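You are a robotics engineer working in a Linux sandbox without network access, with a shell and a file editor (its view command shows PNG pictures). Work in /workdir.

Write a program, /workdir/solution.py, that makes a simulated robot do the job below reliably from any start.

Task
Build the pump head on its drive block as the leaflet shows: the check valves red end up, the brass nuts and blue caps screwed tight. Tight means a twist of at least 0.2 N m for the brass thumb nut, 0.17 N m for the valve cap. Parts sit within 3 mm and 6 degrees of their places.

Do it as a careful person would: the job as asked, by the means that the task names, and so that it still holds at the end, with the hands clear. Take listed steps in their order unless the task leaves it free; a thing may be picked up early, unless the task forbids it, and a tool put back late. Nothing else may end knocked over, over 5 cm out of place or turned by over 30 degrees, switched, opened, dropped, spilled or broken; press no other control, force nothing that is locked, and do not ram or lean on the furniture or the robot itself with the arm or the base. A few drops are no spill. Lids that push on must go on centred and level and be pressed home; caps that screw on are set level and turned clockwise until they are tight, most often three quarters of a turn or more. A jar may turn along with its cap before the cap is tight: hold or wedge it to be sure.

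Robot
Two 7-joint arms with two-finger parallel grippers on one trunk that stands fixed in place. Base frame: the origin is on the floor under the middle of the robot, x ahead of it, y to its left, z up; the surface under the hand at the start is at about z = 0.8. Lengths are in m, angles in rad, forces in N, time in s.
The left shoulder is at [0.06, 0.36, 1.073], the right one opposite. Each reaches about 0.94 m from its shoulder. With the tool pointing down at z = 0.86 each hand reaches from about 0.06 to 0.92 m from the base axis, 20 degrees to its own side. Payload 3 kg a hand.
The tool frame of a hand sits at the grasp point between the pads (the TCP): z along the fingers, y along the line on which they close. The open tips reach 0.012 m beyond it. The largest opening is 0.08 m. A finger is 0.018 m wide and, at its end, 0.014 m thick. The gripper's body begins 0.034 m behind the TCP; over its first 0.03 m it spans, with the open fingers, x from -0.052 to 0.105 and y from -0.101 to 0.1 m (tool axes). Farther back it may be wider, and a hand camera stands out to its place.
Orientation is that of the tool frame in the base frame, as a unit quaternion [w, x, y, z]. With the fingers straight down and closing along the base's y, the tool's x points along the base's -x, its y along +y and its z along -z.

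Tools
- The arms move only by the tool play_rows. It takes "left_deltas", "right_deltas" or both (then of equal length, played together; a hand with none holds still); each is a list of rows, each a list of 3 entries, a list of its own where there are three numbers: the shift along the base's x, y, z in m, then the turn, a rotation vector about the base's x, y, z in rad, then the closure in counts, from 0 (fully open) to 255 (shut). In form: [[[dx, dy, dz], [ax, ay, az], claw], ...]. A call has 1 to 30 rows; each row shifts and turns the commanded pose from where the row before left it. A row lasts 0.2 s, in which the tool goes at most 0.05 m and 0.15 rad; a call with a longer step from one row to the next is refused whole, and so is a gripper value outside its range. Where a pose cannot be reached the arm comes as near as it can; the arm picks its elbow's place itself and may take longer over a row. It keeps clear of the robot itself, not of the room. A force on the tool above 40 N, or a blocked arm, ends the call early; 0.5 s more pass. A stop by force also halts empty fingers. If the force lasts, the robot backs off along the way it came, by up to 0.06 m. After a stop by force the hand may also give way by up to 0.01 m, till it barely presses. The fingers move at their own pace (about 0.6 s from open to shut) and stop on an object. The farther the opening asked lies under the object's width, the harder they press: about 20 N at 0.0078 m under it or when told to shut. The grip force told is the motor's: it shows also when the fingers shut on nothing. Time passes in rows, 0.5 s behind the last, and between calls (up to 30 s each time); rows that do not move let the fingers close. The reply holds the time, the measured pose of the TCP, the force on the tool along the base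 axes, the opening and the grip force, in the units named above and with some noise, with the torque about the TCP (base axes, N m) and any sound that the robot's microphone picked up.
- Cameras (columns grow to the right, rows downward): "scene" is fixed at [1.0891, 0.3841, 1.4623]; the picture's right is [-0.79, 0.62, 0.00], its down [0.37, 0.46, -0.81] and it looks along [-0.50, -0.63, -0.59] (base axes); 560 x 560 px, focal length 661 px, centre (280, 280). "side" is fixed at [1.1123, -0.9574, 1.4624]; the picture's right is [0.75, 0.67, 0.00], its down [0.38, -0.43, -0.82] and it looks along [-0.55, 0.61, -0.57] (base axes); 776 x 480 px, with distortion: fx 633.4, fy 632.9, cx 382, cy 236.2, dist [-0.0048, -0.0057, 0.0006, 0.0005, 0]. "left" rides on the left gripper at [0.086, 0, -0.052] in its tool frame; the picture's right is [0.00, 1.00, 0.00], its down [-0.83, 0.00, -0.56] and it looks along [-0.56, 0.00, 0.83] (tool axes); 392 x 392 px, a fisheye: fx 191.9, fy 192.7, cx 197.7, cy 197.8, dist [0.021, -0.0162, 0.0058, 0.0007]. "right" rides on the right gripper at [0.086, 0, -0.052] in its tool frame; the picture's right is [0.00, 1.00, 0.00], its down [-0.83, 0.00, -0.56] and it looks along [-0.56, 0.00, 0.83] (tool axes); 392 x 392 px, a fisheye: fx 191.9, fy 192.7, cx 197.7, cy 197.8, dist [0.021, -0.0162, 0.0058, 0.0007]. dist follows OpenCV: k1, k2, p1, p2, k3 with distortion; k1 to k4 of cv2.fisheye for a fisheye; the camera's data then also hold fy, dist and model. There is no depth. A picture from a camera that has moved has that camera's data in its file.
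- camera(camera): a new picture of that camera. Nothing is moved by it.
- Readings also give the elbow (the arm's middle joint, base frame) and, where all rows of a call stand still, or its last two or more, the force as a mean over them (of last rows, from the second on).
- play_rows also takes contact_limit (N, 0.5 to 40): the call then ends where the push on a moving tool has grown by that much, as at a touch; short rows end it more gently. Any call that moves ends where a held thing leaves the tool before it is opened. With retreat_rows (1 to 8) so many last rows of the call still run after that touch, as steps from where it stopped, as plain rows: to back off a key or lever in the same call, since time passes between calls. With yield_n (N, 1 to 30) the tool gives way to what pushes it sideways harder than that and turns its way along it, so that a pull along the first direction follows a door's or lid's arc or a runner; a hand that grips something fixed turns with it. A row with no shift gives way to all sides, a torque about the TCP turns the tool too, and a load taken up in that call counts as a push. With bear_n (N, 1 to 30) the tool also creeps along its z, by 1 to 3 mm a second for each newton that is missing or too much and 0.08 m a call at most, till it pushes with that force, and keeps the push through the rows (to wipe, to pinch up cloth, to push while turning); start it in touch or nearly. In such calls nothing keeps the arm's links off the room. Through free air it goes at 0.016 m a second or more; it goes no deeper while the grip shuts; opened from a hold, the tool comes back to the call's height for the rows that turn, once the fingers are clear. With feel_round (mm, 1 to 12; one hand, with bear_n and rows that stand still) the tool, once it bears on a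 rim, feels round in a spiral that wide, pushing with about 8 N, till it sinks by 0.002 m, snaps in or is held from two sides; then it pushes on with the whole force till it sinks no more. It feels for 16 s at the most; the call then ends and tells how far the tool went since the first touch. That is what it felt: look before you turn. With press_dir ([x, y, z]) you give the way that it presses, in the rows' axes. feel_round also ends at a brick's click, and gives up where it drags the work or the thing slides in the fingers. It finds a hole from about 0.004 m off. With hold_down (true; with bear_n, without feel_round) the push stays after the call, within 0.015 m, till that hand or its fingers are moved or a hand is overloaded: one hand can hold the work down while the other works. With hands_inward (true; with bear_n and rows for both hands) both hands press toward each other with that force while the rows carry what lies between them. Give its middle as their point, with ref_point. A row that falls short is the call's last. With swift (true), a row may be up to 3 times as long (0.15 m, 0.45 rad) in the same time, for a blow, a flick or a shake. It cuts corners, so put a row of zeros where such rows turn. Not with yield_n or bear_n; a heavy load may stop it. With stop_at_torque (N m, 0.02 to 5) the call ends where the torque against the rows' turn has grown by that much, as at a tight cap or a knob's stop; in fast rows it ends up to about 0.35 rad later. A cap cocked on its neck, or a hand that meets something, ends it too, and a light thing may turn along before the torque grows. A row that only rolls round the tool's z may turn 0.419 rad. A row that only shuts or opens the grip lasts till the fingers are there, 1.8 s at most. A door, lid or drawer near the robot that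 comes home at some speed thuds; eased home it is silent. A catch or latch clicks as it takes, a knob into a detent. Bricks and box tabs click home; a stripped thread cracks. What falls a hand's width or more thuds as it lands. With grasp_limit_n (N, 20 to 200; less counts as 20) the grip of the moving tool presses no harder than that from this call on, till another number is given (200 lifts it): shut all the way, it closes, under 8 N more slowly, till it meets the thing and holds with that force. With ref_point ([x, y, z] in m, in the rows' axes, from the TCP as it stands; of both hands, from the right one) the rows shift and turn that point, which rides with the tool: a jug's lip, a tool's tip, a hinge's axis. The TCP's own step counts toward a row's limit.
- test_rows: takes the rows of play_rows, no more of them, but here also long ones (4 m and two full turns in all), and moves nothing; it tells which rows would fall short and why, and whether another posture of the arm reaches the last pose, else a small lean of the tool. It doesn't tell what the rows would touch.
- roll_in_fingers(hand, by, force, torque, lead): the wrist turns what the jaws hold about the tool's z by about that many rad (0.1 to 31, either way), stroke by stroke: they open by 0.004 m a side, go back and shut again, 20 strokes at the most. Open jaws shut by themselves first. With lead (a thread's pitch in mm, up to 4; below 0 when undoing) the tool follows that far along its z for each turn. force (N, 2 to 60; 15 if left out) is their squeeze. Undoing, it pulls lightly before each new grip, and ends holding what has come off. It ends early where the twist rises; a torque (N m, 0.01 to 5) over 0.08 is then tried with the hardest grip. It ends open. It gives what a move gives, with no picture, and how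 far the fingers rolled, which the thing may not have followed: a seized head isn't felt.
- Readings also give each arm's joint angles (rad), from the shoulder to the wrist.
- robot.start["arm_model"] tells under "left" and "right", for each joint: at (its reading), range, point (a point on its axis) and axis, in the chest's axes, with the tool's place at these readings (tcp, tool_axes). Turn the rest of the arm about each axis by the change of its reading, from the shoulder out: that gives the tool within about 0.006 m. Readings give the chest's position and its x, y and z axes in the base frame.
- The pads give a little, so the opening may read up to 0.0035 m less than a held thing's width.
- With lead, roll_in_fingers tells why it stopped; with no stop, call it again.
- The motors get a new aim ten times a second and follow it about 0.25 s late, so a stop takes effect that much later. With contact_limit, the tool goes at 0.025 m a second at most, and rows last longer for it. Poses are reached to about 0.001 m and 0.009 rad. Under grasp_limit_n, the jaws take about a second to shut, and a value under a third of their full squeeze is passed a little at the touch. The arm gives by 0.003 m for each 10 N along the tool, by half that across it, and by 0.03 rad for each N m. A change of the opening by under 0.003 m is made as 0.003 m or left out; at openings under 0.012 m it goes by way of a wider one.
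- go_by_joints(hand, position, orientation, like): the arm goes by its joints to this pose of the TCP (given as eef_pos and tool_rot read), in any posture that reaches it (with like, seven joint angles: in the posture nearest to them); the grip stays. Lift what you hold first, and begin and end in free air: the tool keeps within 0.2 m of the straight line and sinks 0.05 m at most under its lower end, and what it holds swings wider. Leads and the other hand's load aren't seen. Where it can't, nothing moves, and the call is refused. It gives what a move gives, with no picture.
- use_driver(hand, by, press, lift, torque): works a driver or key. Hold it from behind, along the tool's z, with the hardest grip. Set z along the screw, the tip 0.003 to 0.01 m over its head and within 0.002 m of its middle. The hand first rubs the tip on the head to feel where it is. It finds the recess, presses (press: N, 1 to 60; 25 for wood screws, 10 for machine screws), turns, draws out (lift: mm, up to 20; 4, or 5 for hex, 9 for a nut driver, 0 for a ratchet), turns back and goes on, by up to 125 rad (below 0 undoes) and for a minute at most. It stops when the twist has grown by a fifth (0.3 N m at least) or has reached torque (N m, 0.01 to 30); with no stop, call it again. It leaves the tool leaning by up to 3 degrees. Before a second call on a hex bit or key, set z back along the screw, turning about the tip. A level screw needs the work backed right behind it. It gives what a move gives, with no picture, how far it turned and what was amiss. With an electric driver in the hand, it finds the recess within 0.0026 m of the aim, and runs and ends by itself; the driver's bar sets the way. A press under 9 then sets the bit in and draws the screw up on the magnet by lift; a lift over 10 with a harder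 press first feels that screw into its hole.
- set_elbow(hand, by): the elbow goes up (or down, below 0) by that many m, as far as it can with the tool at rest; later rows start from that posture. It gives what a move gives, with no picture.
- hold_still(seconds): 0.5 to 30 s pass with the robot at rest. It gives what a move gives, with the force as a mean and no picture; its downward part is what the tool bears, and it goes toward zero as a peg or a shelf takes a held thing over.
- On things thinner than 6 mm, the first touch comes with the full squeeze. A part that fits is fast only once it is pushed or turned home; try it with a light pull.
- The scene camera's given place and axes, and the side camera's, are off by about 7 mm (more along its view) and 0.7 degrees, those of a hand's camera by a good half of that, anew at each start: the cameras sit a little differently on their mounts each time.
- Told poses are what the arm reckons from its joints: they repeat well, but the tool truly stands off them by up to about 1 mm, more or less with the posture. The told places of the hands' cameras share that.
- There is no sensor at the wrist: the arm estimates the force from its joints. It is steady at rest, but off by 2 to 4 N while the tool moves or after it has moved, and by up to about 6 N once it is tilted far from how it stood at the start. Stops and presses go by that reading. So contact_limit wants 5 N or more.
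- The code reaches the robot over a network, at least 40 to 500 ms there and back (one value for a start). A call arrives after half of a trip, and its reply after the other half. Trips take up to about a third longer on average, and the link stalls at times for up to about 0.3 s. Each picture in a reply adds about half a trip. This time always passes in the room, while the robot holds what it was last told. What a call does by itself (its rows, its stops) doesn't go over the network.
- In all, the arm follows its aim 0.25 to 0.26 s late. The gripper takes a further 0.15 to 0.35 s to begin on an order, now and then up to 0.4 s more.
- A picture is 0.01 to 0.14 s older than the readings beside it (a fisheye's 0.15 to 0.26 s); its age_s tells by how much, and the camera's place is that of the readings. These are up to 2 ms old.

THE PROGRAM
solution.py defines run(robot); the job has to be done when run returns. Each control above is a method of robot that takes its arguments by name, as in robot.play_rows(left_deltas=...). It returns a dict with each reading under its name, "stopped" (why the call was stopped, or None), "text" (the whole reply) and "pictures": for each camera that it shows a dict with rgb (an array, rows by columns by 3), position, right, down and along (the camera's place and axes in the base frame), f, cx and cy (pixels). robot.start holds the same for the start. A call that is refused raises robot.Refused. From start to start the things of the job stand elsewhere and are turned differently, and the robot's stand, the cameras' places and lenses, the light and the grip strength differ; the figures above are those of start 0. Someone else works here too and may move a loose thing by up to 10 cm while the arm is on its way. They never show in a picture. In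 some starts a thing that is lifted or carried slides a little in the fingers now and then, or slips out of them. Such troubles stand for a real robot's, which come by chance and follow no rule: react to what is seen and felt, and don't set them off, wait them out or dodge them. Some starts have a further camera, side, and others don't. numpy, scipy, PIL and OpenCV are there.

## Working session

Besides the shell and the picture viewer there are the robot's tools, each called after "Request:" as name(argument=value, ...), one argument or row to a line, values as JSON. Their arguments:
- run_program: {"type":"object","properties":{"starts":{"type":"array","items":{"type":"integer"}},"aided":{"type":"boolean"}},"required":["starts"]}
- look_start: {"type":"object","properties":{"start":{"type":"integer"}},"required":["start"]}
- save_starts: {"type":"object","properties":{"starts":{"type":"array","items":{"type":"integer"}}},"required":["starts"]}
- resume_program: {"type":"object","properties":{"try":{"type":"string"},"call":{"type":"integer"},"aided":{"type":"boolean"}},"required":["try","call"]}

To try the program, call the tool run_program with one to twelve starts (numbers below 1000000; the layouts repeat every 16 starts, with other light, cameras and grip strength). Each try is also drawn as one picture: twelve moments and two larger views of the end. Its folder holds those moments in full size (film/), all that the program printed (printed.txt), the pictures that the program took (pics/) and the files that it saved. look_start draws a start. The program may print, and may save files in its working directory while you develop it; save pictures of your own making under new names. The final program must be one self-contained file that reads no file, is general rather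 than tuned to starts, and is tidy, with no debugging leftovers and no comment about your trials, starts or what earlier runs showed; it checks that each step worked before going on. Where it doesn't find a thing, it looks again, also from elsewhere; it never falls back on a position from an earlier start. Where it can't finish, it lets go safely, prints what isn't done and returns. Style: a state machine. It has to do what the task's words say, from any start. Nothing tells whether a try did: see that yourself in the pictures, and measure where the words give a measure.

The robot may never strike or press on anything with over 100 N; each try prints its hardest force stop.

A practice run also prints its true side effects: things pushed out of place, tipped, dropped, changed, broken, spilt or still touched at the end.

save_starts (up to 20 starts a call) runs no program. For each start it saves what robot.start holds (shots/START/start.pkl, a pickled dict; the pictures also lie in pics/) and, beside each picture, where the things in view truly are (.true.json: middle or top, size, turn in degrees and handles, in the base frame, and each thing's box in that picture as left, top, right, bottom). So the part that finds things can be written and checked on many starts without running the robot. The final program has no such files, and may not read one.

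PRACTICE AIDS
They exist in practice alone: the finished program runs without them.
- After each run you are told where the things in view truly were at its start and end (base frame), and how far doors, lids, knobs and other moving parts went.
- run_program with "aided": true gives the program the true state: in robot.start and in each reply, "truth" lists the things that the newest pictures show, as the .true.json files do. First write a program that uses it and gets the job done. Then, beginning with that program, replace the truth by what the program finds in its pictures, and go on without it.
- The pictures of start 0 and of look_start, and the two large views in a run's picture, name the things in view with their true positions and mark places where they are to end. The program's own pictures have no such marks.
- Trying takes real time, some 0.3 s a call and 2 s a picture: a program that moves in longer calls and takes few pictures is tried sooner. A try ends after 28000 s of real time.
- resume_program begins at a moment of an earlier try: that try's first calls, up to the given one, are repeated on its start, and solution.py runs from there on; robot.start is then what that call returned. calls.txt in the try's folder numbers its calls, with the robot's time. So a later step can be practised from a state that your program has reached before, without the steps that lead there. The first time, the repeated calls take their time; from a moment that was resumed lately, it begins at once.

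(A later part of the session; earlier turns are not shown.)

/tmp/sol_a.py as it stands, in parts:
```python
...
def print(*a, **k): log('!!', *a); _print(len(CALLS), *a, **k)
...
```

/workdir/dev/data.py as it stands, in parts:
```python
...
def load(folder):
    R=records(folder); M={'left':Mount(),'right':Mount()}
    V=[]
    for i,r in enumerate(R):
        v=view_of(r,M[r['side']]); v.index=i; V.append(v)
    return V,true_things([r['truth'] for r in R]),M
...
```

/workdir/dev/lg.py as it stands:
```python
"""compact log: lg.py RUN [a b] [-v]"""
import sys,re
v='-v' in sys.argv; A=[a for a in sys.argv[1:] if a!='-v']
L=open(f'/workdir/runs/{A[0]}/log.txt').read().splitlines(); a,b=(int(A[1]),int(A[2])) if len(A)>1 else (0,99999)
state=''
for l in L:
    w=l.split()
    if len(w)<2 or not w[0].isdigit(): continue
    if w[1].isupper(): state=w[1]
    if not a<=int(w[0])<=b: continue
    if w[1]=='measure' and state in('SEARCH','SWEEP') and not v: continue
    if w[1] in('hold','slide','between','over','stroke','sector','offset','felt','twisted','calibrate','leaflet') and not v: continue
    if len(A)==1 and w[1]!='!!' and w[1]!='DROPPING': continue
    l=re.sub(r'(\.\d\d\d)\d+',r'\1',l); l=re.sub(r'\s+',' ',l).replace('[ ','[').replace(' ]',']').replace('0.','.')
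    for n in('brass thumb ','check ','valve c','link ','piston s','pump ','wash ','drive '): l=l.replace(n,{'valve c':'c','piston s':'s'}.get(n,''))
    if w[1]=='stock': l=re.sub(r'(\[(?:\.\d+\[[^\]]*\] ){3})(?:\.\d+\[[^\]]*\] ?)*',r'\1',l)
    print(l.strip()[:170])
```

Request:
run_program(
  starts=[64,65,66,67,68,69,70,71,72,73,76,79],
  aided=true,
)

```text
start 64: the program ran to its end; ended at 1815 s after 1337 calls; force stops 0; side effects: none; picture: runs/033_start64/film.png
truly, at the start (base frame, m): pump drive block middle [0.619, -0.279, 0.852], turned 94.0 degrees; wash plate middle [0.785, -0.438, 0.809], turned -46.0 degrees; pump head middle [0.604, -0.436, 0.821], turned 10.0 degrees; piston middle [0.595, -0.059, 0.839], turned 89.0 degrees; piston seal middle [0.702, 0.066, 0.804], turned -74.0 degrees; check valve middle [0.745, -0.029, 0.812], turned -171.0 degrees; piston middle [0.595, -0.014, 0.839], turned 89.0 degrees; piston seal middle [0.447, -0.086, 0.804], turned -173.0 degrees; check valve middle [0.464, 0.067, 0.812], turned -112.0 degrees; link capillary middle [0.48, -0.117, 0.823], turned -107.0 degrees; brass thumb nut middle [0.68, -0.01, 0.808], turned -44.0 degrees; valve cap middle [0.731, -0.246, 0.813], turned -17.0 degrees; brass thumb nut middle [0.52, -0.225, 0.808], turned -12.0 degrees; valve cap middle [0.803, -0.079, 0.813], turned -148.0 degrees; leaflet middle [0.395, -0.581, 0.933], turned 86.0 degrees; piston holder middle [0.596, 0.016, 0.81], turned 89.0 degrees
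truly, at the end (base frame, m): pump drive block middle [0.618, -0.279, 0.852], turned 93.0 degrees; wash plate middle [0.618, -0.279, 0.859], turned 93.0 degrees; pump head middle [0.618, -0.279, 0.889], turned 93.0 degrees; piston middle [0.619, -0.304, 0.859], turned 59.0 degrees; piston seal middle [0.617, -0.254, 0.872], turned -100.0 degrees; check valve middle [0.62, -0.304, 0.908], turned 163.0 degrees; piston middle [0.616, -0.254, 0.859], turned 62.0 degrees; piston seal middle [0.619, -0.304, 0.872], turned 115.0 degrees; check valve middle [0.617, -0.254, 0.908], turned -153.0 degrees; link capillary middle [0.619, -0.279, 0.945], turned 93.0 degrees; brass thumb nut middle [0.614, -0.211, 0.904], turned -101.0 degrees; valve cap middle [0.62, -0.304, 0.917], turned -39.0 degrees; brass thumb nut middle [0.621, -0.347, 0.904], turned 4.0 degrees; valve cap middle [0.617, -0.254, 0.917], turned 176.0 degrees; leaflet middle [0.395, -0.581, 0.933], turned 86.0 degrees
1159 all parts are fitted

start 65: the program ran to its end; ended at 2069 s after 1481 calls; force stops 0; side effects: none; picture: runs/033_start65/film.png
truly, at the start (base frame, m): pump drive block middle [0.665, -0.298, 0.852], turned -67.0 degrees; wash plate middle [0.819, -0.367, 0.809], turned 91.0 degrees; pump head middle [0.612, -0.525, 0.821], turned 67.0 degrees; piston middle [0.535, -0.092, 0.839], turned 124.0 degrees; piston seal middle [0.899, 0.036, 0.804], turned 69.0 degrees; check valve middle [0.827, -0.142, 0.812], turned 143.0 degrees; piston middle [0.51, -0.055, 0.839], turned 124.0 degrees; piston seal middle [0.927, -0.228, 0.804], turned 151.0 degrees; check valve middle [0.547, 0.198, 0.812], turned 43.0 degrees; link capillary middle [0.673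, 0.132, 0.823], turned -164.0 degrees; brass thumb nut middle [0.727, -0.111, 0.808], turned 102.0 degrees; valve cap middle [0.902, 0.141, 0.813], turned -106.0 degrees; brass thumb nut middle [0.61, -0.036, 0.808], turned 127.0 degrees; valve cap middle [0.834, -0.22, 0.813], turned 128.0 degrees; leaflet middle [0.434, -0.412, 0.933], turned 89.0 degrees; piston holder middle [0.493, -0.03, 0.81], turned 124.0 degrees
truly, at the end (base frame, m): pump drive block middle [0.665, -0.298, 0.852], turned -67.0 degrees; wash plate middle [0.664, -0.298, 0.859], turned 113.0 degrees; pump head middle [0.665, -0.298, 0.889], turned 113.0 degrees; piston middle [0.674, -0.321, 0.859], turned 99.0 degrees; piston seal middle [0.675, -0.321, 0.872], turned 74.0 degrees; check valve middle [0.674, -0.322, 0.908], turned 136.0 degrees; piston middle [0.655, -0.275, 0.859], turned 101.0 degrees; piston seal middle [0.655, -0.275, 0.872], turned 180.0 degrees; check valve middle [0.655, -0.275, 0.908], turned 6.0 degrees; link capillary middle [0.664, -0.298, 0.945], turned 113.0 degrees; brass thumb nut middle [0.691, -0.361, 0.904], turned 61.0 degrees; valve cap middle [0.655, -0.275, 0.917], turned -139.0 degrees; brass thumb nut middle [0.639, -0.235, 0.904], turned 77.0 degrees; valve cap middle [0.674, -0.321, 0.917], turned 96.0 degrees; leaflet middle [0.432, -0.411, 0.933], turned 89.0 degrees
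182 pick: the wash plate has left the fingers
1264 all parts are fitted

start 66: the program ran to its end; ended at 1849 s after 1390 calls; force stops 0; side effects: none; picture: runs/033_start66/film.png
truly, at the start (base frame, m): pump drive block middle [0.662, -0.306, 0.852], turned 89.0 degrees; wash plate middle [0.944, -0.438, 0.809], turned 89.0 degrees; pump head middle [0.614, -0.616, 0.821], turned -66.0 degrees; piston middle [0.552, -0.127, 0.839], turned 97.0 degrees; piston seal middle [0.575, -0.273, 0.804], turned 159.0 degrees; check valve middle [0.79, -0.197, 0.812], turned -168.0 degrees; piston middle [0.546, -0.083, 0.839], turned 97.0 degrees; piston seal middle [0.751, -0.029, 0.804], turned 46.0 degrees; check valve middle [0.613, 0.044, 0.812], turned 151.0 degrees; link capillary middle [0.599, 0.134, 0.823], turned 13.0 degrees; brass thumb nut middle [0.767, -0.369, 0.808], turned 124.0 degrees; valve cap middle [0.816, -0.131, 0.813], turned -144.0 degrees; brass thumb nut middle [0.582, -0.451, 0.808], turned 131.0 degrees; valve cap middle [0.78, -0.444, 0.813], turned -106.0 degrees; leaflet middle [0.421, -0.482, 0.933], turned 89.0 degrees; piston holder middle [0.542, -0.053, 0.81], turned 97.0 degrees
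truly, at the end (base frame, m): pump drive block middle [0.661, -0.306, 0.852], turned 89.0 degrees; wash plate middle [0.662, -0.306, 0.859], turned 89.0 degrees; pump head middle [0.662, -0.306, 0.889], turned 89.0 degrees; piston middle [0.661, -0.331, 0.859], turned 74.0 degrees; piston seal middle [0.661, -0.331, 0.872], turned -174.0 degrees; check valve middle [0.661, -0.331, 0.908], turned 176.0 degrees; piston middle [0.662, -0.281, 0.859], turned 55.0 degrees; piston seal middle [0.662, -0.281, 0.872], turned 15.0 degrees; check valve middle [0.663, -0.281, 0.908], turned 121.0 degrees; link capillary middle [0.662, -0.306, 0.945], turned -91.0 degrees; brass thumb nut middle [0.66, -0.374, 0.904], turned 109.0 degrees; valve cap middle [0.662, -0.281, 0.917], turned 176.0 degrees; brass thumb nut middle [0.663, -0.238, 0.904], turned 120.0 degrees; valve cap middle [0.661, -0.331, 0.917], turned -131.0 degrees; leaflet middle [0.42, -0.481, 0.933], turned 89.0 degrees
1193 all parts are fitted

start 67: the program ran to its end; ended at 3104 s after 2298 calls; force stops 0; side effects: none; picture: runs/033_start67/film.png
truly, at the start (base frame, m): pump drive block middle [0.653, -0.193, 0.852], turned 108.0 degrees; wash plate middle [0.933, -0.281, 0.809], turned 15.0 degrees; pump head middle [0.628, -0.478, 0.821], turned 53.0 degrees; piston middle [0.574, -0.013, 0.839], turned 81.0 degrees; piston seal middle [0.726, 0.185, 0.804], turned 38.0 degrees; check valve middle [0.788, -0.029, 0.812], turned 64.0 degrees; piston middle [0.581, 0.032, 0.839], turned 81.0 degrees; piston seal middle [0.886, -0.021, 0.804], turned 0.0 degrees; check valve middle [0.847, 0.064, 0.812], turned -137.0 degrees; link capillary middle [0.672, 0.141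, 0.823], turned 5.0 degrees; brass thumb nut middle [0.862, -0.19, 0.808], turned -14.0 degrees; valve cap middle [0.777, -0.104, 0.813], turned -104.0 degrees; brass thumb nut middle [0.477, -0.126, 0.808], turned -159.0 degrees; valve cap middle [0.796, -0.263, 0.813], turned 73.0 degrees; leaflet middle [0.428, -0.369, 0.933], turned 90.0 degrees; piston holder middle [0.586, 0.061, 0.81], turned 81.0 degrees
truly, at the end (base frame, m): pump drive block middle [0.651, -0.193, 0.852], turned 107.0 degrees; wash plate middle [0.651, -0.193, 0.859], turned 107.0 degrees; pump head middle [0.65, -0.193, 0.889], turned 107.0 degrees; piston middle [0.659, -0.217, 0.859], turned 62.0 degrees; piston seal middle [0.643, -0.17, 0.872], turned 26.0 degrees; check valve middle [0.658, -0.217, 0.908], turned 51.0 degrees; piston middle [0.644, -0.17, 0.859], turned 61.0 degrees; piston seal middle [0.658, -0.217, 0.872], turned -118.0 degrees; check valve middle [0.643, -0.17, 0.908], turned 155.0 degrees; link capillary middle [0.949, -0.048, 0.806], turned -164.0 degrees; brass thumb nut middle [0.631, -0.129, 0.904], turned -44.0 degrees; valve cap middle [0.658, -0.217, 0.917], turned -129.0 degrees; brass thumb nut middle [0.671, -0.258, 0.904], turned 152.0 degrees; valve cap middle [0.643, -0.169, 0.917], turned 49.0 degrees; leaflet middle [0.377, -0.768, 0.933], turned 90.0 degrees
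347 pick: the piston seal is not between the fingers
425 carry: the pump head has left the fingers
474 the pump head is not where it was
785 the brass thumb nut has slid in the fingers
1006 set_down: the check valve has left the fingers
1492 the link capillary is not where it was
1542 the link capillary is not where it was
1658 the link capillary is not where it was
1669 no link capillary is known
1714 drag: the link capillary cannot be drawn nearer
1725 drag: the link capillary cannot be drawn nearer
1736 drag: the link capillary cannot be drawn nearer
1747 drag: the link capillary cannot be drawn nearer
1758 drag: the link capillary cannot be drawn nearer
1769 drag: the link capillary cannot be drawn nearer
1780 drag: the link capillary cannot be drawn nearer
1791 drag: the link capillary cannot be drawn nearer
1802 drag: the link capillary cannot be drawn nearer
1813 drag: the link capillary cannot be drawn nearer
1824 drag: the link capillary cannot be drawn nearer
1835 drag: the link capillary cannot be drawn nearer
1846 drag: the link capillary cannot be drawn nearer
1857 drag: the link capillary cannot be drawn nearer
1868 drag: the link capillary cannot be drawn nearer
1879 drag: the link capillary cannot be drawn nearer
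1883 not done: a link capillary is not fitted

start 68: the program ran to its end; ended at 2018 s after 1474 calls; force stops 1, the hardest at 40 N; side effects: none; picture: runs/033_start68/film.png
truly, at the start (base frame, m): pump drive block middle [0.555, -0.261, 0.852], turned -91.0 degrees; wash plate middle [0.821, -0.315, 0.809], turned -161.0 degrees; pump head middle [0.654, -0.557, 0.821], turned 23.0 degrees; piston middle [0.559, -0.075, 0.839], turned 86.0 degrees; piston seal middle [0.465, -0.174, 0.804], turned -35.0 degrees; check valve middle [0.668, -0.202, 0.812], turned 37.0 degrees; piston middle [0.562, -0.03, 0.839], turned 86.0 degrees; piston seal middle [0.744, 0.087, 0.804], turned -83.0 degrees; check valve middle [0.504, 0.053, 0.812], turned 88.0 degrees; link capillary middle [0.663, 0.11, 0.823], turned -92.0 degrees; brass thumb nut middle [0.754, -0.141, 0.808], turned 75.0 degrees; valve cap middle [0.449, -0.233, 0.813], turned 165.0 degrees; brass thumb nut middle [0.832, -0.184, 0.808], turned 8.0 degrees; valve cap middle [0.475, -0.037, 0.813], turned -94.0 degrees; leaflet middle [0.381, -0.512, 0.933], turned 90.0 degrees; piston holder middle [0.564, 0.0, 0.81], turned 86.0 degrees
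truly, at the end (base frame, m): pump drive block middle [0.553, -0.262, 0.852], turned -92.0 degrees; wash plate middle [0.553, -0.262, 0.859], turned -92.0 degrees; pump head middle [0.553, -0.262, 0.889], turned 88.0 degrees; piston middle [0.552, -0.287, 0.859], turned 74.0 degrees; piston seal middle [0.552, -0.287, 0.872], turned -97.0 degrees; check valve middle [0.552, -0.287, 0.908], turned 50.0 degrees; piston middle [0.554, -0.237, 0.859], turned 74.0 degrees; piston seal middle [0.553, -0.237, 0.872], turned -175.0 degrees; check valve middle [0.554, -0.238, 0.908], turned 57.0 degrees; link capillary middle [0.553, -0.263, 0.945], turned -92.0 degrees; brass thumb nut middle [0.551, -0.33, 0.904], turned 37.0 degrees; valve cap middle [0.554, -0.237, 0.917], turned 141.0 degrees; brass thumb nut middle [0.555, -0.194, 0.904], turned -23.0 degrees; valve cap middle [0.552, -0.287, 0.917], turned -165.0 degrees; leaflet middle [0.381, -0.512, 0.933], turned 90.0 degrees
176 pick: the wash plate is not between the fingers
735 tighten: the right wrist did not get round (stopped in row 18 (right hand): the force on the tool passed its limit at 40 N (the readings are from after the stop); the commanded pose is now the measured one)
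1272 all parts are fitted

start 69: the program ran to its end; ended at 2104 s after 1662 calls; force stops 0; side effects: none; picture: runs/033_start69/film.png
truly, at the start (base frame, m): pump drive block middle [0.67, -0.13, 0.852], turned 90.0 degrees; wash plate middle [0.809, -0.452, 0.809], turned 177.0 degrees; pump head middle [0.608, -0.397, 0.821], turned 108.0 degrees; piston middle [0.646, 0.03, 0.839], turned 91.0 degrees; piston seal middle [0.553, 0.08, 0.804], turned 142.0 degrees; check valve middle [0.772, -0.092, 0.812], turned 150.0 degrees; piston middle [0.645, 0.075, 0.839], turned 91.0 degrees; piston seal middle [0.768, 0.209, 0.804], turned 153.0 degrees; check valve middle [0.728, 0.122, 0.812], turned -152.0 degrees; link capillary middle [0.853, 0.061, 0.823], turned 72.0 degrees; brass thumb nut middle [0.553, -0.113, 0.808], turned -176.0 degrees; valve cap middle [0.787, -0.153, 0.813], turned -4.0 degrees; brass thumb nut middle [0.774, -0.004, 0.808], turned -145.0 degrees; valve cap middle [0.825, -0.072, 0.813], turned -9.0 degrees; leaflet middle [0.433, -0.417, 0.933], turned 94.0 degrees; piston holder middle [0.645, 0.105, 0.81], turned 91.0 degrees
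truly, at the end (base frame, m): pump drive block middle [0.67, -0.13, 0.852], turned 89.0 degrees; wash plate middle [0.67, -0.13, 0.859], turned -91.0 degrees; pump head middle [0.67, -0.13, 0.889], turned -91.0 degrees; piston middle [0.669, -0.155, 0.859], turned 74.0 degrees; piston seal middle [0.669, -0.155, 0.872], turned -166.0 degrees; check valve middle [0.67, -0.156, 0.908], turned 59.0 degrees; piston middle [0.67, -0.105, 0.859], turned 73.0 degrees; piston seal middle [0.67, -0.105, 0.872], turned 123.0 degrees; check valve middle [0.67, -0.106, 0.908], turned -168.0 degrees; link capillary middle [0.67, -0.13, 0.945], turned -91.0 degrees; brass thumb nut middle [0.669, -0.198, 0.904], turned 167.0 degrees; valve cap middle [0.67, -0.155, 0.917], turned -17.0 degrees; brass thumb nut middle [0.671, -0.062, 0.904], turned 160.0 degrees; valve cap middle [0.67, -0.105, 0.917], turned -100.0 degrees; leaflet middle [0.429, -0.426, 0.933], turned 94.0 degrees
211 pick: the piston seal is not between the fingers
348 carry: the pump head has left the fingers
416 approach: the right arm has no clear way
1417 all parts are fitted

start 70: the program ran to its end; ended at 1946 s after 1445 calls; force stops 0; side effects: none; picture: runs/033_start70/film.png
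truly, at the start (base frame, m): pump drive block middle [0.724, 0.131, 0.852], turned -90.0 degrees; wash plate middle [0.763, 0.414, 0.809], turned 8.0 degrees; pump head middle [0.596, 0.345, 0.821], turned -115.0 degrees; piston middle [0.779, -0.05, 0.839], turned -90.0 degrees; piston seal middle [0.565, -0.165, 0.804], turned -60.0 degrees; check valve middle [0.58, 0.094, 0.812], turned 138.0 degrees; piston middle [0.779, -0.095, 0.839], turned -90.0 degrees; piston seal middle [0.859, -0.194, 0.804], turned -153.0 degrees; check valve middle [0.632, -0.27, 0.812], turned -57.0 degrees; link capillary middle [0.531, -0.091, 0.823], turned 158.0 degrees; brass thumb nut middle [0.448, 0.083, 0.808], turned 107.0 degrees; valve cap middle [0.816, 0.046, 0.813], turned 86.0 degrees; brass thumb nut middle [0.513, 0.136, 0.808], turned 174.0 degrees; valve cap middle [0.531, 0.046, 0.813], turned 118.0 degrees; check valve holder middle [0.7, -0.06, 0.807], turned -90.0 degrees; piston holder middle [0.779, -0.125, 0.81], turned -90.0 degrees
truly, at the end (base frame, m): pump drive block middle [0.723, 0.132, 0.852], turned -91.0 degrees; wash plate middle [0.723, 0.132, 0.859], turned -91.0 degrees; pump head middle [0.724, 0.132, 0.889], turned -91.0 degrees; piston middle [0.723, 0.107, 0.859], turned -80.0 degrees; piston seal middle [0.723, 0.107, 0.872], turned -32.0 degrees; check valve middle [0.723, 0.107, 0.908], turned 153.0 degrees; piston middle [0.723, 0.157, 0.859], turned -55.0 degrees; piston seal middle [0.723, 0.157, 0.872], turned -116.0 degrees; check valve middle [0.724, 0.157, 0.908], turned -27.0 degrees; link capillary middle [0.724, 0.132, 0.945], turned -91.0 degrees; brass thumb nut middle [0.724, 0.2, 0.904], turned 77.0 degrees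; valve cap middle [0.724, 0.157, 0.917], turned 64.0 degrees; brass thumb nut middle [0.722, 0.064, 0.904], turned 145.0 degrees; valve cap middle [0.723, 0.107, 0.917], turned 93.0 degrees
1248 all parts are fitted

start 71: the program ran to its end; ended at 2195 s after 1404 calls; force stops 0; side effects: none; picture: runs/033_start71/film.png
truly, at the start (base frame, m): pump drive block middle [0.727, -0.25, 0.852], turned -166.0 degrees; wash plate middle [0.639, -0.625, 0.809], turned -154.0 degrees; pump head middle [0.676, -0.466, 0.821], turned 58.0 degrees; piston middle [0.543, -0.051, 0.839], turned 93.0 degrees; piston seal middle [0.609, 0.004, 0.804], turned 15.0 degrees; check valve middle [0.595, -0.101, 0.812], turned 44.0 degrees; piston middle [0.541, -0.006, 0.839], turned 93.0 degrees; piston seal middle [0.58, -0.154, 0.804], turned -80.0 degrees; check valve middle [0.906, -0.089, 0.812], turned 130.0 degrees; link capillary middle [0.751, -0.024, 0.823], turned 4.0 degrees; brass thumb nut middle [0.573, -0.194, 0.808], turned -108.0 degrees; valve cap middle [0.401, 0.033, 0.813], turned 47.0 degrees; brass thumb nut middle [0.748, -0.068, 0.808], turned 147.0 degrees; valve cap middle [0.632, 0.057, 0.813], turned -30.0 degrees; leaflet middle [0.44, -0.523, 0.933], turned 90.0 degrees; piston holder middle [0.539, 0.024, 0.81], turned 93.0 degrees
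truly, at the end (base frame, m): pump drive block middle [0.726, -0.252, 0.852], turned -167.0 degrees; wash plate middle [0.726, -0.252, 0.859], turned -167.0 degrees; pump head middle [0.726, -0.252, 0.889], turned 13.0 degrees; piston middle [0.702, -0.258, 0.859], turned 73.0 degrees; piston seal middle [0.75, -0.247, 0.872], turned -4.0 degrees; check valve middle [0.702, -0.258, 0.908], turned 27.0 degrees; piston middle [0.75, -0.247, 0.859], turned 73.0 degrees; piston seal middle [0.702, -0.258, 0.872], turned -81.0 degrees; check valve middle [0.751, -0.247, 0.908], turned 142.0 degrees; link capillary middle [0.726, -0.252, 0.945], turned 13.0 degrees; brass thumb nut middle [0.66, -0.268, 0.904], turned 179.0 degrees; valve cap middle [0.751, -0.247, 0.917], turned -32.0 degrees; brass thumb nut middle [0.792, -0.237, 0.904], turned 88.0 degrees; valve cap middle [0.702, -0.258, 0.917], turned -91.0 degrees; leaflet middle [0.441, -0.523, 0.933], turned 90.0 degrees
1212 all parts are fitted

start 72: the program ran to its end; ended at 1994 s after 1491 calls; force stops 0; side effects: none; picture: runs/033_start72/film.png
truly, at the start (base frame, m): pump drive block middle [0.586, -0.167, 0.852], turned 53.0 degrees; wash plate middle [0.643, -0.487, 0.809], turned -42.0 degrees; pump head middle [0.816, -0.226, 0.821], turned 123.0 degrees; piston middle [0.588, 0.044, 0.839], turned 93.0 degrees; piston seal middle [0.592, -0.022, 0.804], turned 15.0 degrees; check valve middle [0.69, 0.146, 0.812], turned -27.0 degrees; piston middle [0.586, 0.089, 0.839], turned 93.0 degrees; piston seal middle [0.801, -0.102, 0.804], turned 163.0 degrees; check valve middle [0.459, 0.141, 0.812], turned 156.0 degrees; link capillary middle [0.67, 0.226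, 0.823], turned -52.0 degrees; brass thumb nut middle [0.76, -0.039, 0.808], turned -146.0 degrees; valve cap middle [0.718, -0.103, 0.813], turned -85.0 degrees; brass thumb nut middle [0.84, -0.024, 0.808], turned -119.0 degrees; valve cap middle [0.782, 0.074, 0.813], turned 51.0 degrees; leaflet middle [0.365, -0.398, 0.933], turned 89.0 degrees; piston holder middle [0.584, 0.119, 0.81], turned 93.0 degrees
truly, at the end (base frame, m): pump drive block middle [0.585, -0.168, 0.852], turned 52.0 degrees; wash plate middle [0.585, -0.168, 0.859], turned 52.0 degrees; pump head middle [0.586, -0.168, 0.889], turned 52.0 degrees; piston middle [0.57, -0.188, 0.859], turned 86.0 degrees; piston seal middle [0.57, -0.188, 0.872], turned -19.0 degrees; check valve middle [0.601, -0.149, 0.908], turned -50.0 degrees; piston middle [0.6, -0.149, 0.859], turned 64.0 degrees; piston seal middle [0.601, -0.149, 0.872], turned 133.0 degrees; check valve middle [0.57, -0.188, 0.908], turned 134.0 degrees; link capillary middle [0.585, -0.169, 0.945], turned 52.0 degrees; brass thumb nut middle [0.544, -0.222, 0.904], turned 172.0 degrees; valve cap middle [0.57, -0.188, 0.917], turned -111.0 degrees; brass thumb nut middle [0.627, -0.115, 0.904], turned -161.0 degrees; valve cap middle [0.601, -0.149, 0.917], turned 59.0 degrees; leaflet middle [0.365, -0.398, 0.933], turned 89.0 degrees
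1014 pick: the valve cap is not between the fingers
1285 all parts are fitted

start 73: the program ran to its end; ended at 2212 s after 1760 calls; force stops 0; side effects: none; picture: runs/033_start73/film.png
truly, at the start (base frame, m): pump drive block middle [0.713, -0.225, 0.852], turned -116.0 degrees; wash plate middle [0.592, -0.464, 0.809], turned -97.0 degrees; pump head middle [0.66, -0.54, 0.821], turned 84.0 degrees; piston middle [0.606, -0.048, 0.839], turned 95.0 degrees; piston seal middle [0.538, -0.057, 0.804], turned 29.0 degrees; check valve middle [0.662, -0.401, 0.812], turned -114.0 degrees; piston middle [0.602, -0.003, 0.839], turned 95.0 degrees; piston seal middle [0.849, 0.141, 0.804], turned -74.0 degrees; check valve middle [0.874, 0.016, 0.812], turned -29.0 degrees; link capillary middle [0.694, 0.069, 0.823], turned -15.0 degrees; brass thumb nut middle [0.919, -0.185, 0.808], turned 53.0 degrees; valve cap middle [0.563, -0.101, 0.813], turned -13.0 degrees; brass thumb nut middle [0.562, -0.213, 0.808], turned -74.0 degrees; valve cap middle [0.519, -0.008, 0.813], turned -78.0 degrees; leaflet middle [0.428, -0.428, 0.933], turned 90.0 degrees; piston holder middle [0.6, 0.026, 0.81], turned 95.0 degrees
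truly, at the end (base frame, m): pump drive block middle [0.712, -0.225, 0.852], turned -117.0 degrees; wash plate middle [0.712, -0.225, 0.859], turned -117.0 degrees; pump head middle [0.712, -0.225, 0.889], turned 63.0 degrees; piston middle [0.7, -0.247, 0.859], turned 78.0 degrees; piston seal middle [0.7, -0.248, 0.872], turned 18.0 degrees; check valve middle [0.701, -0.248, 0.908], turned -151.0 degrees; piston middle [0.723, -0.203, 0.859], turned 76.0 degrees; piston seal middle [0.723, -0.203, 0.872], turned -101.0 degrees; check valve middle [0.723, -0.203, 0.908], turned -70.0 degrees; link capillary middle [0.712, -0.225, 0.945], turned -117.0 degrees; brass thumb nut middle [0.742, -0.164, 0.904], turned 119.0 degrees; valve cap middle [0.701, -0.247, 0.917], turned -59.0 degrees; brass thumb nut middle [0.681, -0.286, 0.904], turned -115.0 degrees; valve cap middle [0.723, -0.203, 0.917], turned -129.0 degrees; leaflet middle [0.425, -0.427, 0.933], turned 90.0 degrees
278 pick: the piston seal is not between the fingers
979 carry: the check valve has left the fingers
1514 all parts are fitted

start 76: the program ran to its end; ended at 2080 s after 1587 calls; force stops 0; side effects: none; picture: runs/033_start76/film.png
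truly, at the start (base frame, m): pump drive block middle [0.677, -0.166, 0.852], turned -65.0 degrees; wash plate middle [0.884, -0.432, 0.809], turned 9.0 degrees; pump head middle [0.626, -0.497, 0.821], turned 15.0 degrees; piston middle [0.61, 0.005, 0.839], turned 90.0 degrees; piston seal middle [0.526, -0.092, 0.804], turned 8.0 degrees; check valve middle [0.805, -0.099, 0.812], turned 140.0 degrees; piston middle [0.61, 0.05, 0.839], turned 90.0 degrees; piston seal middle [0.758, 0.064, 0.804], turned -38.0 degrees; check valve middle [0.676, 0.112, 0.812], turned -161.0 degrees; link capillary middle [0.548, 0.056, 0.823], turned 167.0 degrees; brass thumb nut middle [0.734, -0.375, 0.808], turned 105.0 degrees; valve cap middle [0.934, -0.301, 0.813], turned 20.0 degrees; brass thumb nut middle [0.759, -0.316, 0.808], turned -28.0 degrees; valve cap middle [0.87, -0.129, 0.813], turned 119.0 degrees; leaflet middle [0.415, -0.415, 0.933], turned 91.0 degrees; piston holder middle [0.61, 0.08, 0.81], turned 90.0 degrees
truly, at the end (base frame, m): pump drive block middle [0.675, -0.166, 0.852], turned -65.0 degrees; wash plate middle [0.675, -0.166, 0.859], turned 116.0 degrees; pump head middle [0.675, -0.166, 0.889], turned 115.0 degrees; piston middle [0.686, -0.189, 0.859], turned 70.0 degrees; piston seal middle [0.686, -0.189, 0.872], turned 4.0 degrees; check valve middle [0.685, -0.188, 0.908], turned 137.0 degrees; piston middle [0.664, -0.144, 0.859], turned 70.0 degrees; piston seal middle [0.664, -0.144, 0.872], turned -73.0 degrees; check valve middle [0.664, -0.143, 0.908], turned -180.0 degrees; link capillary middle [0.675, -0.166, 0.945], turned 115.0 degrees; brass thumb nut middle [0.646, -0.105, 0.904], turned 82.0 degrees; valve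 cap middle [0.664, -0.143, 0.917], turned -28.0 degrees; brass thumb nut middle [0.704, -0.227, 0.904], turned -87.0 degrees; valve cap middle [0.685, -0.188, 0.917], turned -147.0 degrees; leaflet middle [0.416, -0.415, 0.933], turned 91.0 degrees
182 set_down: the wash plate has left the fingers
1367 all parts are fitted

start 79: the program ran to its end; ended at 2161 s after 1585 calls; force stops 0; side effects: none; picture: runs/033_start79/film.png
truly, at the start (base frame, m): pump drive block middle [0.791, -0.375, 0.852], turned -26.0 degrees; wash plate middle [0.611, -0.592, 0.809], turned 107.0 degrees; pump head middle [0.616, -0.284, 0.821], turned -94.0 degrees; piston middle [0.543, -0.049, 0.839], turned 61.0 degrees; piston seal middle [0.488, -0.221, 0.804], turned -126.0 degrees; check valve middle [0.736, -0.12, 0.818], turned 70.0 degrees; piston middle [0.565, -0.009, 0.839], turned 61.0 degrees; piston seal middle [0.798, 0.081, 0.804], turned -70.0 degrees; check valve middle [0.736, 0.103, 0.812], turned 117.0 degrees; link capillary middle [0.546, -0.11, 0.823], turned 156.0 degrees; brass thumb nut middle [0.9, -0.525, 0.808], turned 27.0 degrees; valve cap middle [0.88, -0.179, 0.813], turned 2.0 degrees; brass thumb nut middle [0.79, -0.226, 0.808], turned -12.0 degrees; valve cap middle [0.918, -0.064, 0.813], turned -107.0 degrees; piston holder middle [0.579, 0.017, 0.81], turned 61.0 degrees; leaflet middle [0.425, -0.481, 0.933], turned 91.0 degrees
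truly, at the end (base frame, m): pump drive block middle [0.79, -0.377, 0.852], turned -27.0 degrees; wash plate middle [0.79, -0.376, 0.859], turned -27.0 degrees; pump head middle [0.79, -0.377, 0.889], turned 153.0 degrees; piston middle [0.812, -0.388, 0.859], turned 17.0 degrees; piston seal middle [0.812, -0.388, 0.872], turned -168.0 degrees; check valve middle [0.812, -0.388, 0.908], turned 48.0 degrees; piston middle [0.768, -0.365, 0.859], turned 19.0 degrees; piston seal middle [0.768, -0.365, 0.872], turned -111.0 degrees; check valve middle [0.768, -0.366, 0.908], turned 15.0 degrees; link capillary middle [0.79, -0.377, 0.945], turned 153.0 degrees; brass thumb nut middle [0.729, -0.346, 0.904], turned 18.0 degrees; valve cap middle [0.812, -0.388, 0.917], turned -40.0 degrees; brass thumb nut middle [0.851, -0.407, 0.904], turned -53.0 degrees; valve cap middle [0.768, -0.365, 0.917], turned -162.0 degrees; leaflet middle [0.425, -0.481, 0.933], turned 91.0 degrees
1295 push_home: the right hand could not press as it should
1369 all parts are fitted
```

```bash
cd /workdir; python3 dev/lg.py 033_start67 1440 1730; python3 /tmp/a.py 2>/dev/null >/dev/null; cat > dev/tr.py <<'EOF'
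import pickle,sys,numpy as np
C=pickle.load(open(f'/workdir/runs/{sys.argv[1]}/calls.pkl','rb')); last=None; a,b=(int(sys.argv[3]),int(sys.argv[4])) if len(sys.argv)>3 else (0,99999)
for i,c in enumerate(C):
    for t in c['reply'].get('truth') or []:
        if t['name']==sys.argv[2] and a<=i<=b:
            p=np.round(t['centre']+[t['yaw'],t['tilt']],3)
            if last is None or np.abs(p-last)[:3].max()>.002: print(i,c['tag'],c['reply'].get('time_s'),p); last=p
EOF
python3 dev/tr.py 033_start67 "link capillary" 1440 1730; python3 dev/tr.py 033_start69 leaflet
```

```text
1446 SET_DOWN t2301 capillary@[.671 .140 .825]/4.8 right [.647 .138 .825 -2.536 -. .] spot (array([.66, .12, .8]), .0, array([.66, .1 , .82, -.96, -. , .]))
1452 PLAN t2316 capillary@[.66 .12 .8]/94.8
1452 APPROACH t2316 capillary@[.66 .12 .8]/94.8 right [.66 .12 .825 3.225 . .] spot None
1460 measure capillary [-.8 .3 -.1] merit .69 [#291 #292 #293] <true [.8 .7 -.3] z.8 yaw95 tilt0>
1460 PICK t2327 capillary@[.659 .120 .8]/95.1
1468 CARRY t2337 capillary@[.659 .120 .825]/95.2
1474 measure block [-.2 -.1 -.2] merit .78 [#296 #297 #298] <true [.9 1.1 -.3] z.8 yaw107 tilt0>
1474 INSERT t2347 capillary@[.649 -.193 .951]/106.8
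1481 insert .131 8.600 <true [.9 -.4 -1.6] z.93 yaw100 tilt0>
1482 LET_GO t2372 capillary@[.649 -.195 .927]/105.9
1483 INSPECT t2374 capillary@[.649 -.193 .927]/107.2
1492 measure block [-.3 . -.1] merit .79 [#300 #301 #302] <true [1.1 1.1 -.3] z.8 yaw107 tilt0>
1492 seated .000 [-.000 .000 .000] [#300 #301 #302] <true [-132.6 -22.1 -144.3] z.8 yaw56 tilt90>
1492 !! the capillary is not where it was
1492 SEARCH t2385 capillary@[.649 -.193 .927]/107.2
1503 stock capillary [.61[.514 -.216] .45[.504 -.208] .35[.512 -.211] ] <true [-132.6 -22.1 -144.3] z.8 yaw56 tilt90>
1503 EXAMINE t2406 capillary@[.495 -.202 .806]/55.7
1514 stock capillary [.60[.516 -.216] .45[.504 -.208] .30[.629 -.245] ] <true [2.6 -.3 -.5] z.8 yaw56 tilt90>
1514 PLAN t2438 capillary@[.496 -.203 .806]/56.3
1514 APPROACH t2438 capillary@[.496 -.203 .806]/56.3 right [.501 -.236 .817 -.589 -.53 .] spot (array([.44, .24, .8]), .0, array([.42, .22, .82, -.59, 1.01, .]))
1520 measure capillary [-.1 .1 .4] merit .53 [#312 #313 #314] <true [1.1 -.3 -1.] z.8 yaw56 tilt90>
1520 PICK t2450 capillary@[.496 -.202 .806]/56.5
1530 SET_DOWN t2462 capillary@[.496 -.203 .832]/56.6 right [.501 -.236 .817 -.585 -.53 .] spot (array([.44, .24, .8]), .0, array([.42, .22, .82, -.59, 1.01, .]))
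1534 PLAN t2474 capillary@[.44 .24 .8]/56.3
1534 APPROACH t2474 capillary@[.44 .24 .8]/56.3 right [.44 .24 .825 -.589 . .] spot None
1542 measure capillary [-.3 .6 -.4] merit .00 [#317 #318 #319] <true [29.3 9.4 -16.9] z.8 yaw53 tilt90>
1542 !! the capillary is not where it was
1542 SEARCH t2484 capillary@[.44 .24 .8]/56.3
1552 stock capillary [.66[.468 .25] .48[.457 .258] .35[.465 .253] ] <true [29. 1. -17.3] z.8 yaw53 tilt90>
1552 EXAMINE t2496 capillary@[.449 .264 .806]/53.1
1565 stock capillary [.63[.469 .25] .47[.458 .259] .29[.464 .255] ] <true [.6 -. -.5] z.8 yaw53 tilt90>
1565 PLAN t2530 capillary@[.450 .264 .806]/52.4
1565 APPROACH t2530 capillary@[.450 .264 .806]/52.4 right [.471 .249 .817 -.657 -.48 .] spot (array([.44, .3 , .8]), .0, array([.45, .29, .83, 2.48, 1.06, -.]))
1577 measure capillary [-.5 -.5 .5] merit .59 [#329 #330 #331] <true [.1 .2 -1.1] z.8 yaw53 tilt90>
1577 PICK t2555 capillary@[.450 .263 .806]/52.9
1587 SET_DOWN t2567 capillary@[.449 .263 .831]/53.0 right [.47 .249 .817 -.647 -.48 .] spot (array([.44, .3 , .8]), .0, array([.45, .29, .83, 2.48, 1.06, -.]))
1593 PLAN t2586 capillary@[.44 .3 .8]/-127.6
1593 APPROACH t2586 capillary@[.44 .3 .8]/-127.6 right [.44 .3 .825 -.657 . .] spot None
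1603 measure capillary [-.2 -1.1 .1] merit .69 [#334 #335 #336] <true [.2 .1 -.4] z.8 yaw-127 tilt0>
1603 PICK t2602 capillary@[.439 .298 .8]/-127.4
1612 CARRY t2613 capillary@[.439 .298 .824]/-127.4
1619 measure block [-.5 -.1 -.2] merit .79 [#339 #340 #341] <true [1. 1. -.3] z.8 yaw107 tilt0>
1619 INSERT t2626 capillary@[.650 -.192 .952]/107.4
1626 insert .130 7.100 <true [-. -.5 -.6] z.93 yaw112 tilt0>
1627 LET_GO t2645 capillary@[.647 -.192 .928]/103.7
1628 INSPECT t2646 capillary@[.649 -.193 .927]/107.2
1636 measure block [-. -.1 -.] merit .78 [#343 #344 #345] <true [.9 1.1 -.5] z.8 yaw107 tilt0>
1636 seated .469 [. -.001 .001] [#343 #344 #345] <true [-.8 -3.1 -.3] z.922 yaw115 tilt8>
1636 PUSH_HOME t2655 capillary@[.65 -.193 .923]/107.2
1649 push .001 3.000 <true [3. -1.1 2.] z.921 yaw114 tilt15>
1649 INSPECT t2669 capillary@[.65 -.193 .923]/107.2
1658 measure block [-.2 .1 -.2] merit .79 [#346 #347 #348] <true [1.1 .9 -.3] z.8 yaw107 tilt0>
1658 seated .098 [-.001 -.000 .006] [#346 #347 #348] <true [299.2 145.8 -141.] z.8 yaw-164 tilt90>
1658 !! the capillary is not where it was
1658 SEARCH t2680 capillary@[.649 -.193 .923]/107.2
1669 stock capillary [.17[.603 -.025] .15[.602 -.071] .15[.602 -.071] ] <true [299.2 145.8 -141.] z.8 yaw-164 tilt90>
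1669 !! no capillary is known
1669 SWEEP t2699 capillary@[.649 -.193 .923]/107.2
1703 stock capillary [.56[.949 -.048] .41[.952 -.061] .26[.45 -.604] ] <true [299.2 145.8 -141.] z.8 yaw-164 tilt90>
1703 EXAMINE t2781 capillary@[.955 -.070 .806]/-164.6
1714 stock capillary [.64[.948 -.049] .46[.952 -.062] .32[.947 -.054] ] <true [.2 .1 -.5] z.8 yaw-164 tilt90>
1714 PLAN t2834 capillary@[.954 -.071 .806]/-164.6
1714 DRAG t2834 capillary@[.954 -.071 .806]/-164.6
1714 !! drag: the capillary cannot be drawn nearer
1714 RECOVER t2834 capillary@[.954 -.071 .806]/-164.6
1715 SEARCH t2840 capillary@[.954 -.071 .806]/-164.6
1725 PLAN t2851 capillary@[.954 -.071 .806]/-164.4
1725 DRAG t2851 capillary@[.954 -.071 .806]/-164.4
1725 !! drag: the capillary cannot be drawn nearer
1725 RECOVER t2851 capillary@[.954 -.071 .806]/-164.4
1726 SEARCH t2857 capillary@[.954 -.071 .806]/-164.4
1440 pick 2297.3 [0.672 0.141 0.823 5.    0.   ]
1444 pick 2301.3 [0.672 0.141 0.849 5.    0.   ]
1446 set_down 2306.6 [ 0.66   0.121  0.843 95.     0.   ]
1448 set_down 2311.2 [ 0.661  0.121  0.823 95.     0.   ]
1466 pick 2336.7 [ 0.66   0.121  0.849 95.     0.   ]
1468 carry 2342.0 [  0.72   -0.213   0.975 107.      0.   ]
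1470 carry 2344.5 [  0.696  -0.137   0.975 107.      0.   ]
1472 carry 2347.0 [  0.65   -0.193   0.974 100.      0.   ]
1474 insert 2349.6 [  0.651  -0.193   0.956 100.      0.   ]
1479 insert 2354.2 [  0.65   -0.194   0.953 100.      0.   ]
1482 let_go 2373.8 [ 0.538 -0.215  0.817 76.    90.   ]
1483 inspect 2375.4 [ 0.517 -0.216  0.806 56.    90.   ]
1528 pick 2461.9 [ 0.517 -0.216  0.832 56.    90.   ]
1530 set_down 2468.8 [ 0.44   0.24   0.844 56.     2.   ]
1531 set_down 2471.4 [ 0.439  0.24   0.825 56.     2.   ]
1532 set_down 2472.5 [ 0.438  0.239  0.823 56.     0.   ]
1533 set_down 2474.3 [ 0.438  0.238  0.859 55.     2.   ]
1534 approach 2475.7 [ 0.47   0.25   0.807 53.    95.   ]
1585 pick 2566.9 [ 0.469  0.25   0.831 53.    90.   ]
1587 set_down 2571.7 [  0.447   0.223   0.954 -10.     59.   ]
1588 set_down 2574.6 [  0.417   0.203   0.955 -72.     29.   ]
1589 set_down 2579.8 [   0.44     0.3      0.843 -127.       2.   ]
1590 set_down 2582.6 [   0.44     0.3      0.823 -127.       2.   ]
1610 pick 2612.6 [   0.44     0.299    0.848 -123.       0.   ]
1612 carry 2617.3 [5.85e-01 3.30e-02 9.31e-01 1.72e+02 0.00e+00]
1613 carry 2620.9 [  0.719  -0.214   0.975 112.      0.   ]
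1615 carry 2623.5 [  0.696  -0.137   0.975 112.      0.   ]
1617 carry 2626.0 [  0.65   -0.193   0.976 112.      0.   ]
1619 insert 2628.5 [  0.65   -0.193   0.957 112.      0.   ]
1622 insert 2631.4 [  0.65   -0.195   0.958 112.      0.   ]
1625 insert 2633.9 [  0.65   -0.194   0.953 112.      0.   ]
1626 insert 2644.8 [  0.647  -0.193   0.953 114.      2.   ]
1627 let_go 2646.0 [  0.649  -0.197   0.95  115.      8.   ]
1642 push_home 2663.3 [  0.651  -0.195   0.951 114.     10.   ]
1644 push_home 2665.0 [  0.652  -0.193   0.952 115.     13.   ]
1645 push_home 2666.4 [  0.653  -0.195   0.95  114.     15.   ]
1649 inspect 2670.5 [  0.65   -0.194   0.964 118.     10.   ]
1650 inspect 2671.8 [  0.651  -0.196   0.966 118.     10.   ]
1651 inspect 2673.0 [ 8.89e-01 -4.60e-02  8.26e-01 -1.37e+02  1.38e+02]
1652 inspect 2676.1 [ 9.49e-01 -4.80e-02  8.06e-01 -1.64e+02  9.00e+01]
0 survey 1.2 [ 0.433 -0.417  0.933 94.     0.   ]
348 recover 555.6 [ 0.428 -0.418  0.933 94.     0.   ]
382 move_leaflet 654.7 [ 0.378 -0.817  0.933 90.     0.   ]
1404 return_leaflet 2081.3 [ 0.429 -0.426  0.933 94.     0.   ]
```

```bash
cd /workdir && cat /tmp/mix.txt | grep -c . ; grep "\*\*" /tmp/mix.txt | sed -E 's/LEAFLET for [^;]*;//'
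```

```text
79
2 6s blk(0.67,-0.32,113)  **head(0.94,-0.24,r0.89) 3s drag
5 6s blk(0.65,-0.17,6)  **head(0.96,-0.41,r0.90) 3s drag
37 10s blk(0.70,-0.14,-155)  **head(0.95,-0.25,r0.89) 3s drag
38 1930s blk(0.77,0.14,156) **nut(0.64,-0.23,r0.59) 1925s drag(nospot)
50 7s blk(0.68,-0.32,17)  **head(0.95,-0.43,r0.90) 3s drag
54 22s blk(0.69,0.13,-151) **valve(0.92,0.08,r0.90) 21s drag
57 65s blk(0.72,-0.21,123)  **capillary(0.95,-0.18,r0.90) 48s drag
59 31s blk(0.55,-0.08,164) **the leaflet cannot be slid along; **back the leaflet cannot be slid along
63 8s blk(0.81,-0.31,-109)  **head(0.97,-0.39,r0.91) 3s drag
74 26s blk(0.70,-0.20,63)  **cap(0.93,-0.08,r0.91) 21s drag
76 9s blk(0.69,-0.13,-69)  **head(0.94,-0.43,r0.88) 3s drag
77 30s blk(0.61,-0.11,-92)  **valve(0.93,-0.07,r0.91) 21s drag
```

```bash
cd /workdir; ls; ls src dev runs | head -120; wc -l src/*
```

```text
__pycache__
dev
old
pics
runs
shots
solution.py
src
start0
v
dev:
aided.py
base.py
bench.py
blind.py
build.sh
cab.py
calls.py
corr0.pkl
d1.py
d2.py
d3.py
data.py
dropdata.py
dropper.py
e_cap.py
e_far.py
e_hand.py
e_high.py
e_mech.py
e_noise.py
e_nut.py
e_sem.py
ed.py
f1.py
f2.py
f3.py
f4.py
f5.py
f6.py
f7.py
f8.py
f9.py
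fall.py
falls
falls.pkl
far.py
g1.py
h1.py
k1.py
k2.py
k3.py
k4.py
keys.py
lg.py
lib.py
m0.py
mix.py
mock.py
ortho.py
p1.py
p2.py
plans.py
rec.py
s1.py
s2.py
s3.py
show.py
skip.py
slips.py
t1.py
t2.py
tail.py
top.py
tr.py
v1.py
z1.py

runs:
002_start4
003_start0
004_start0
005_start0
006_start0
006_start1
006_start6
006_start7
007_start0
007_start6
008_start0
008_start1
008_start2
008_start3
008_start5
008_start7
008_start9
009_start0
010_start0
011_start4
012_start4
013_start0
014_start0
015_start0
016_start0
017_start0
018_start0
019_start0
020_start0
021_start0
022_start1
022_start15
022_start9
023_start1
023_start12
023_start15
024_start0
024_start1
024_start12
024_start13
024_start15
024_start2
024_start3
024_start4
024_start5
024_start6
024_start7
024_start9
025_start0
025_start2
025_start7
    90 src/00_head.py
   266 src/10_shapes.py
   257 src/20_view.py
   206 src/30_find.py
   194 src/35_scene.py
   451 src/40_arm.py
   262 src/50_plan.py
   699 src/60_job.py
  2425 total
```

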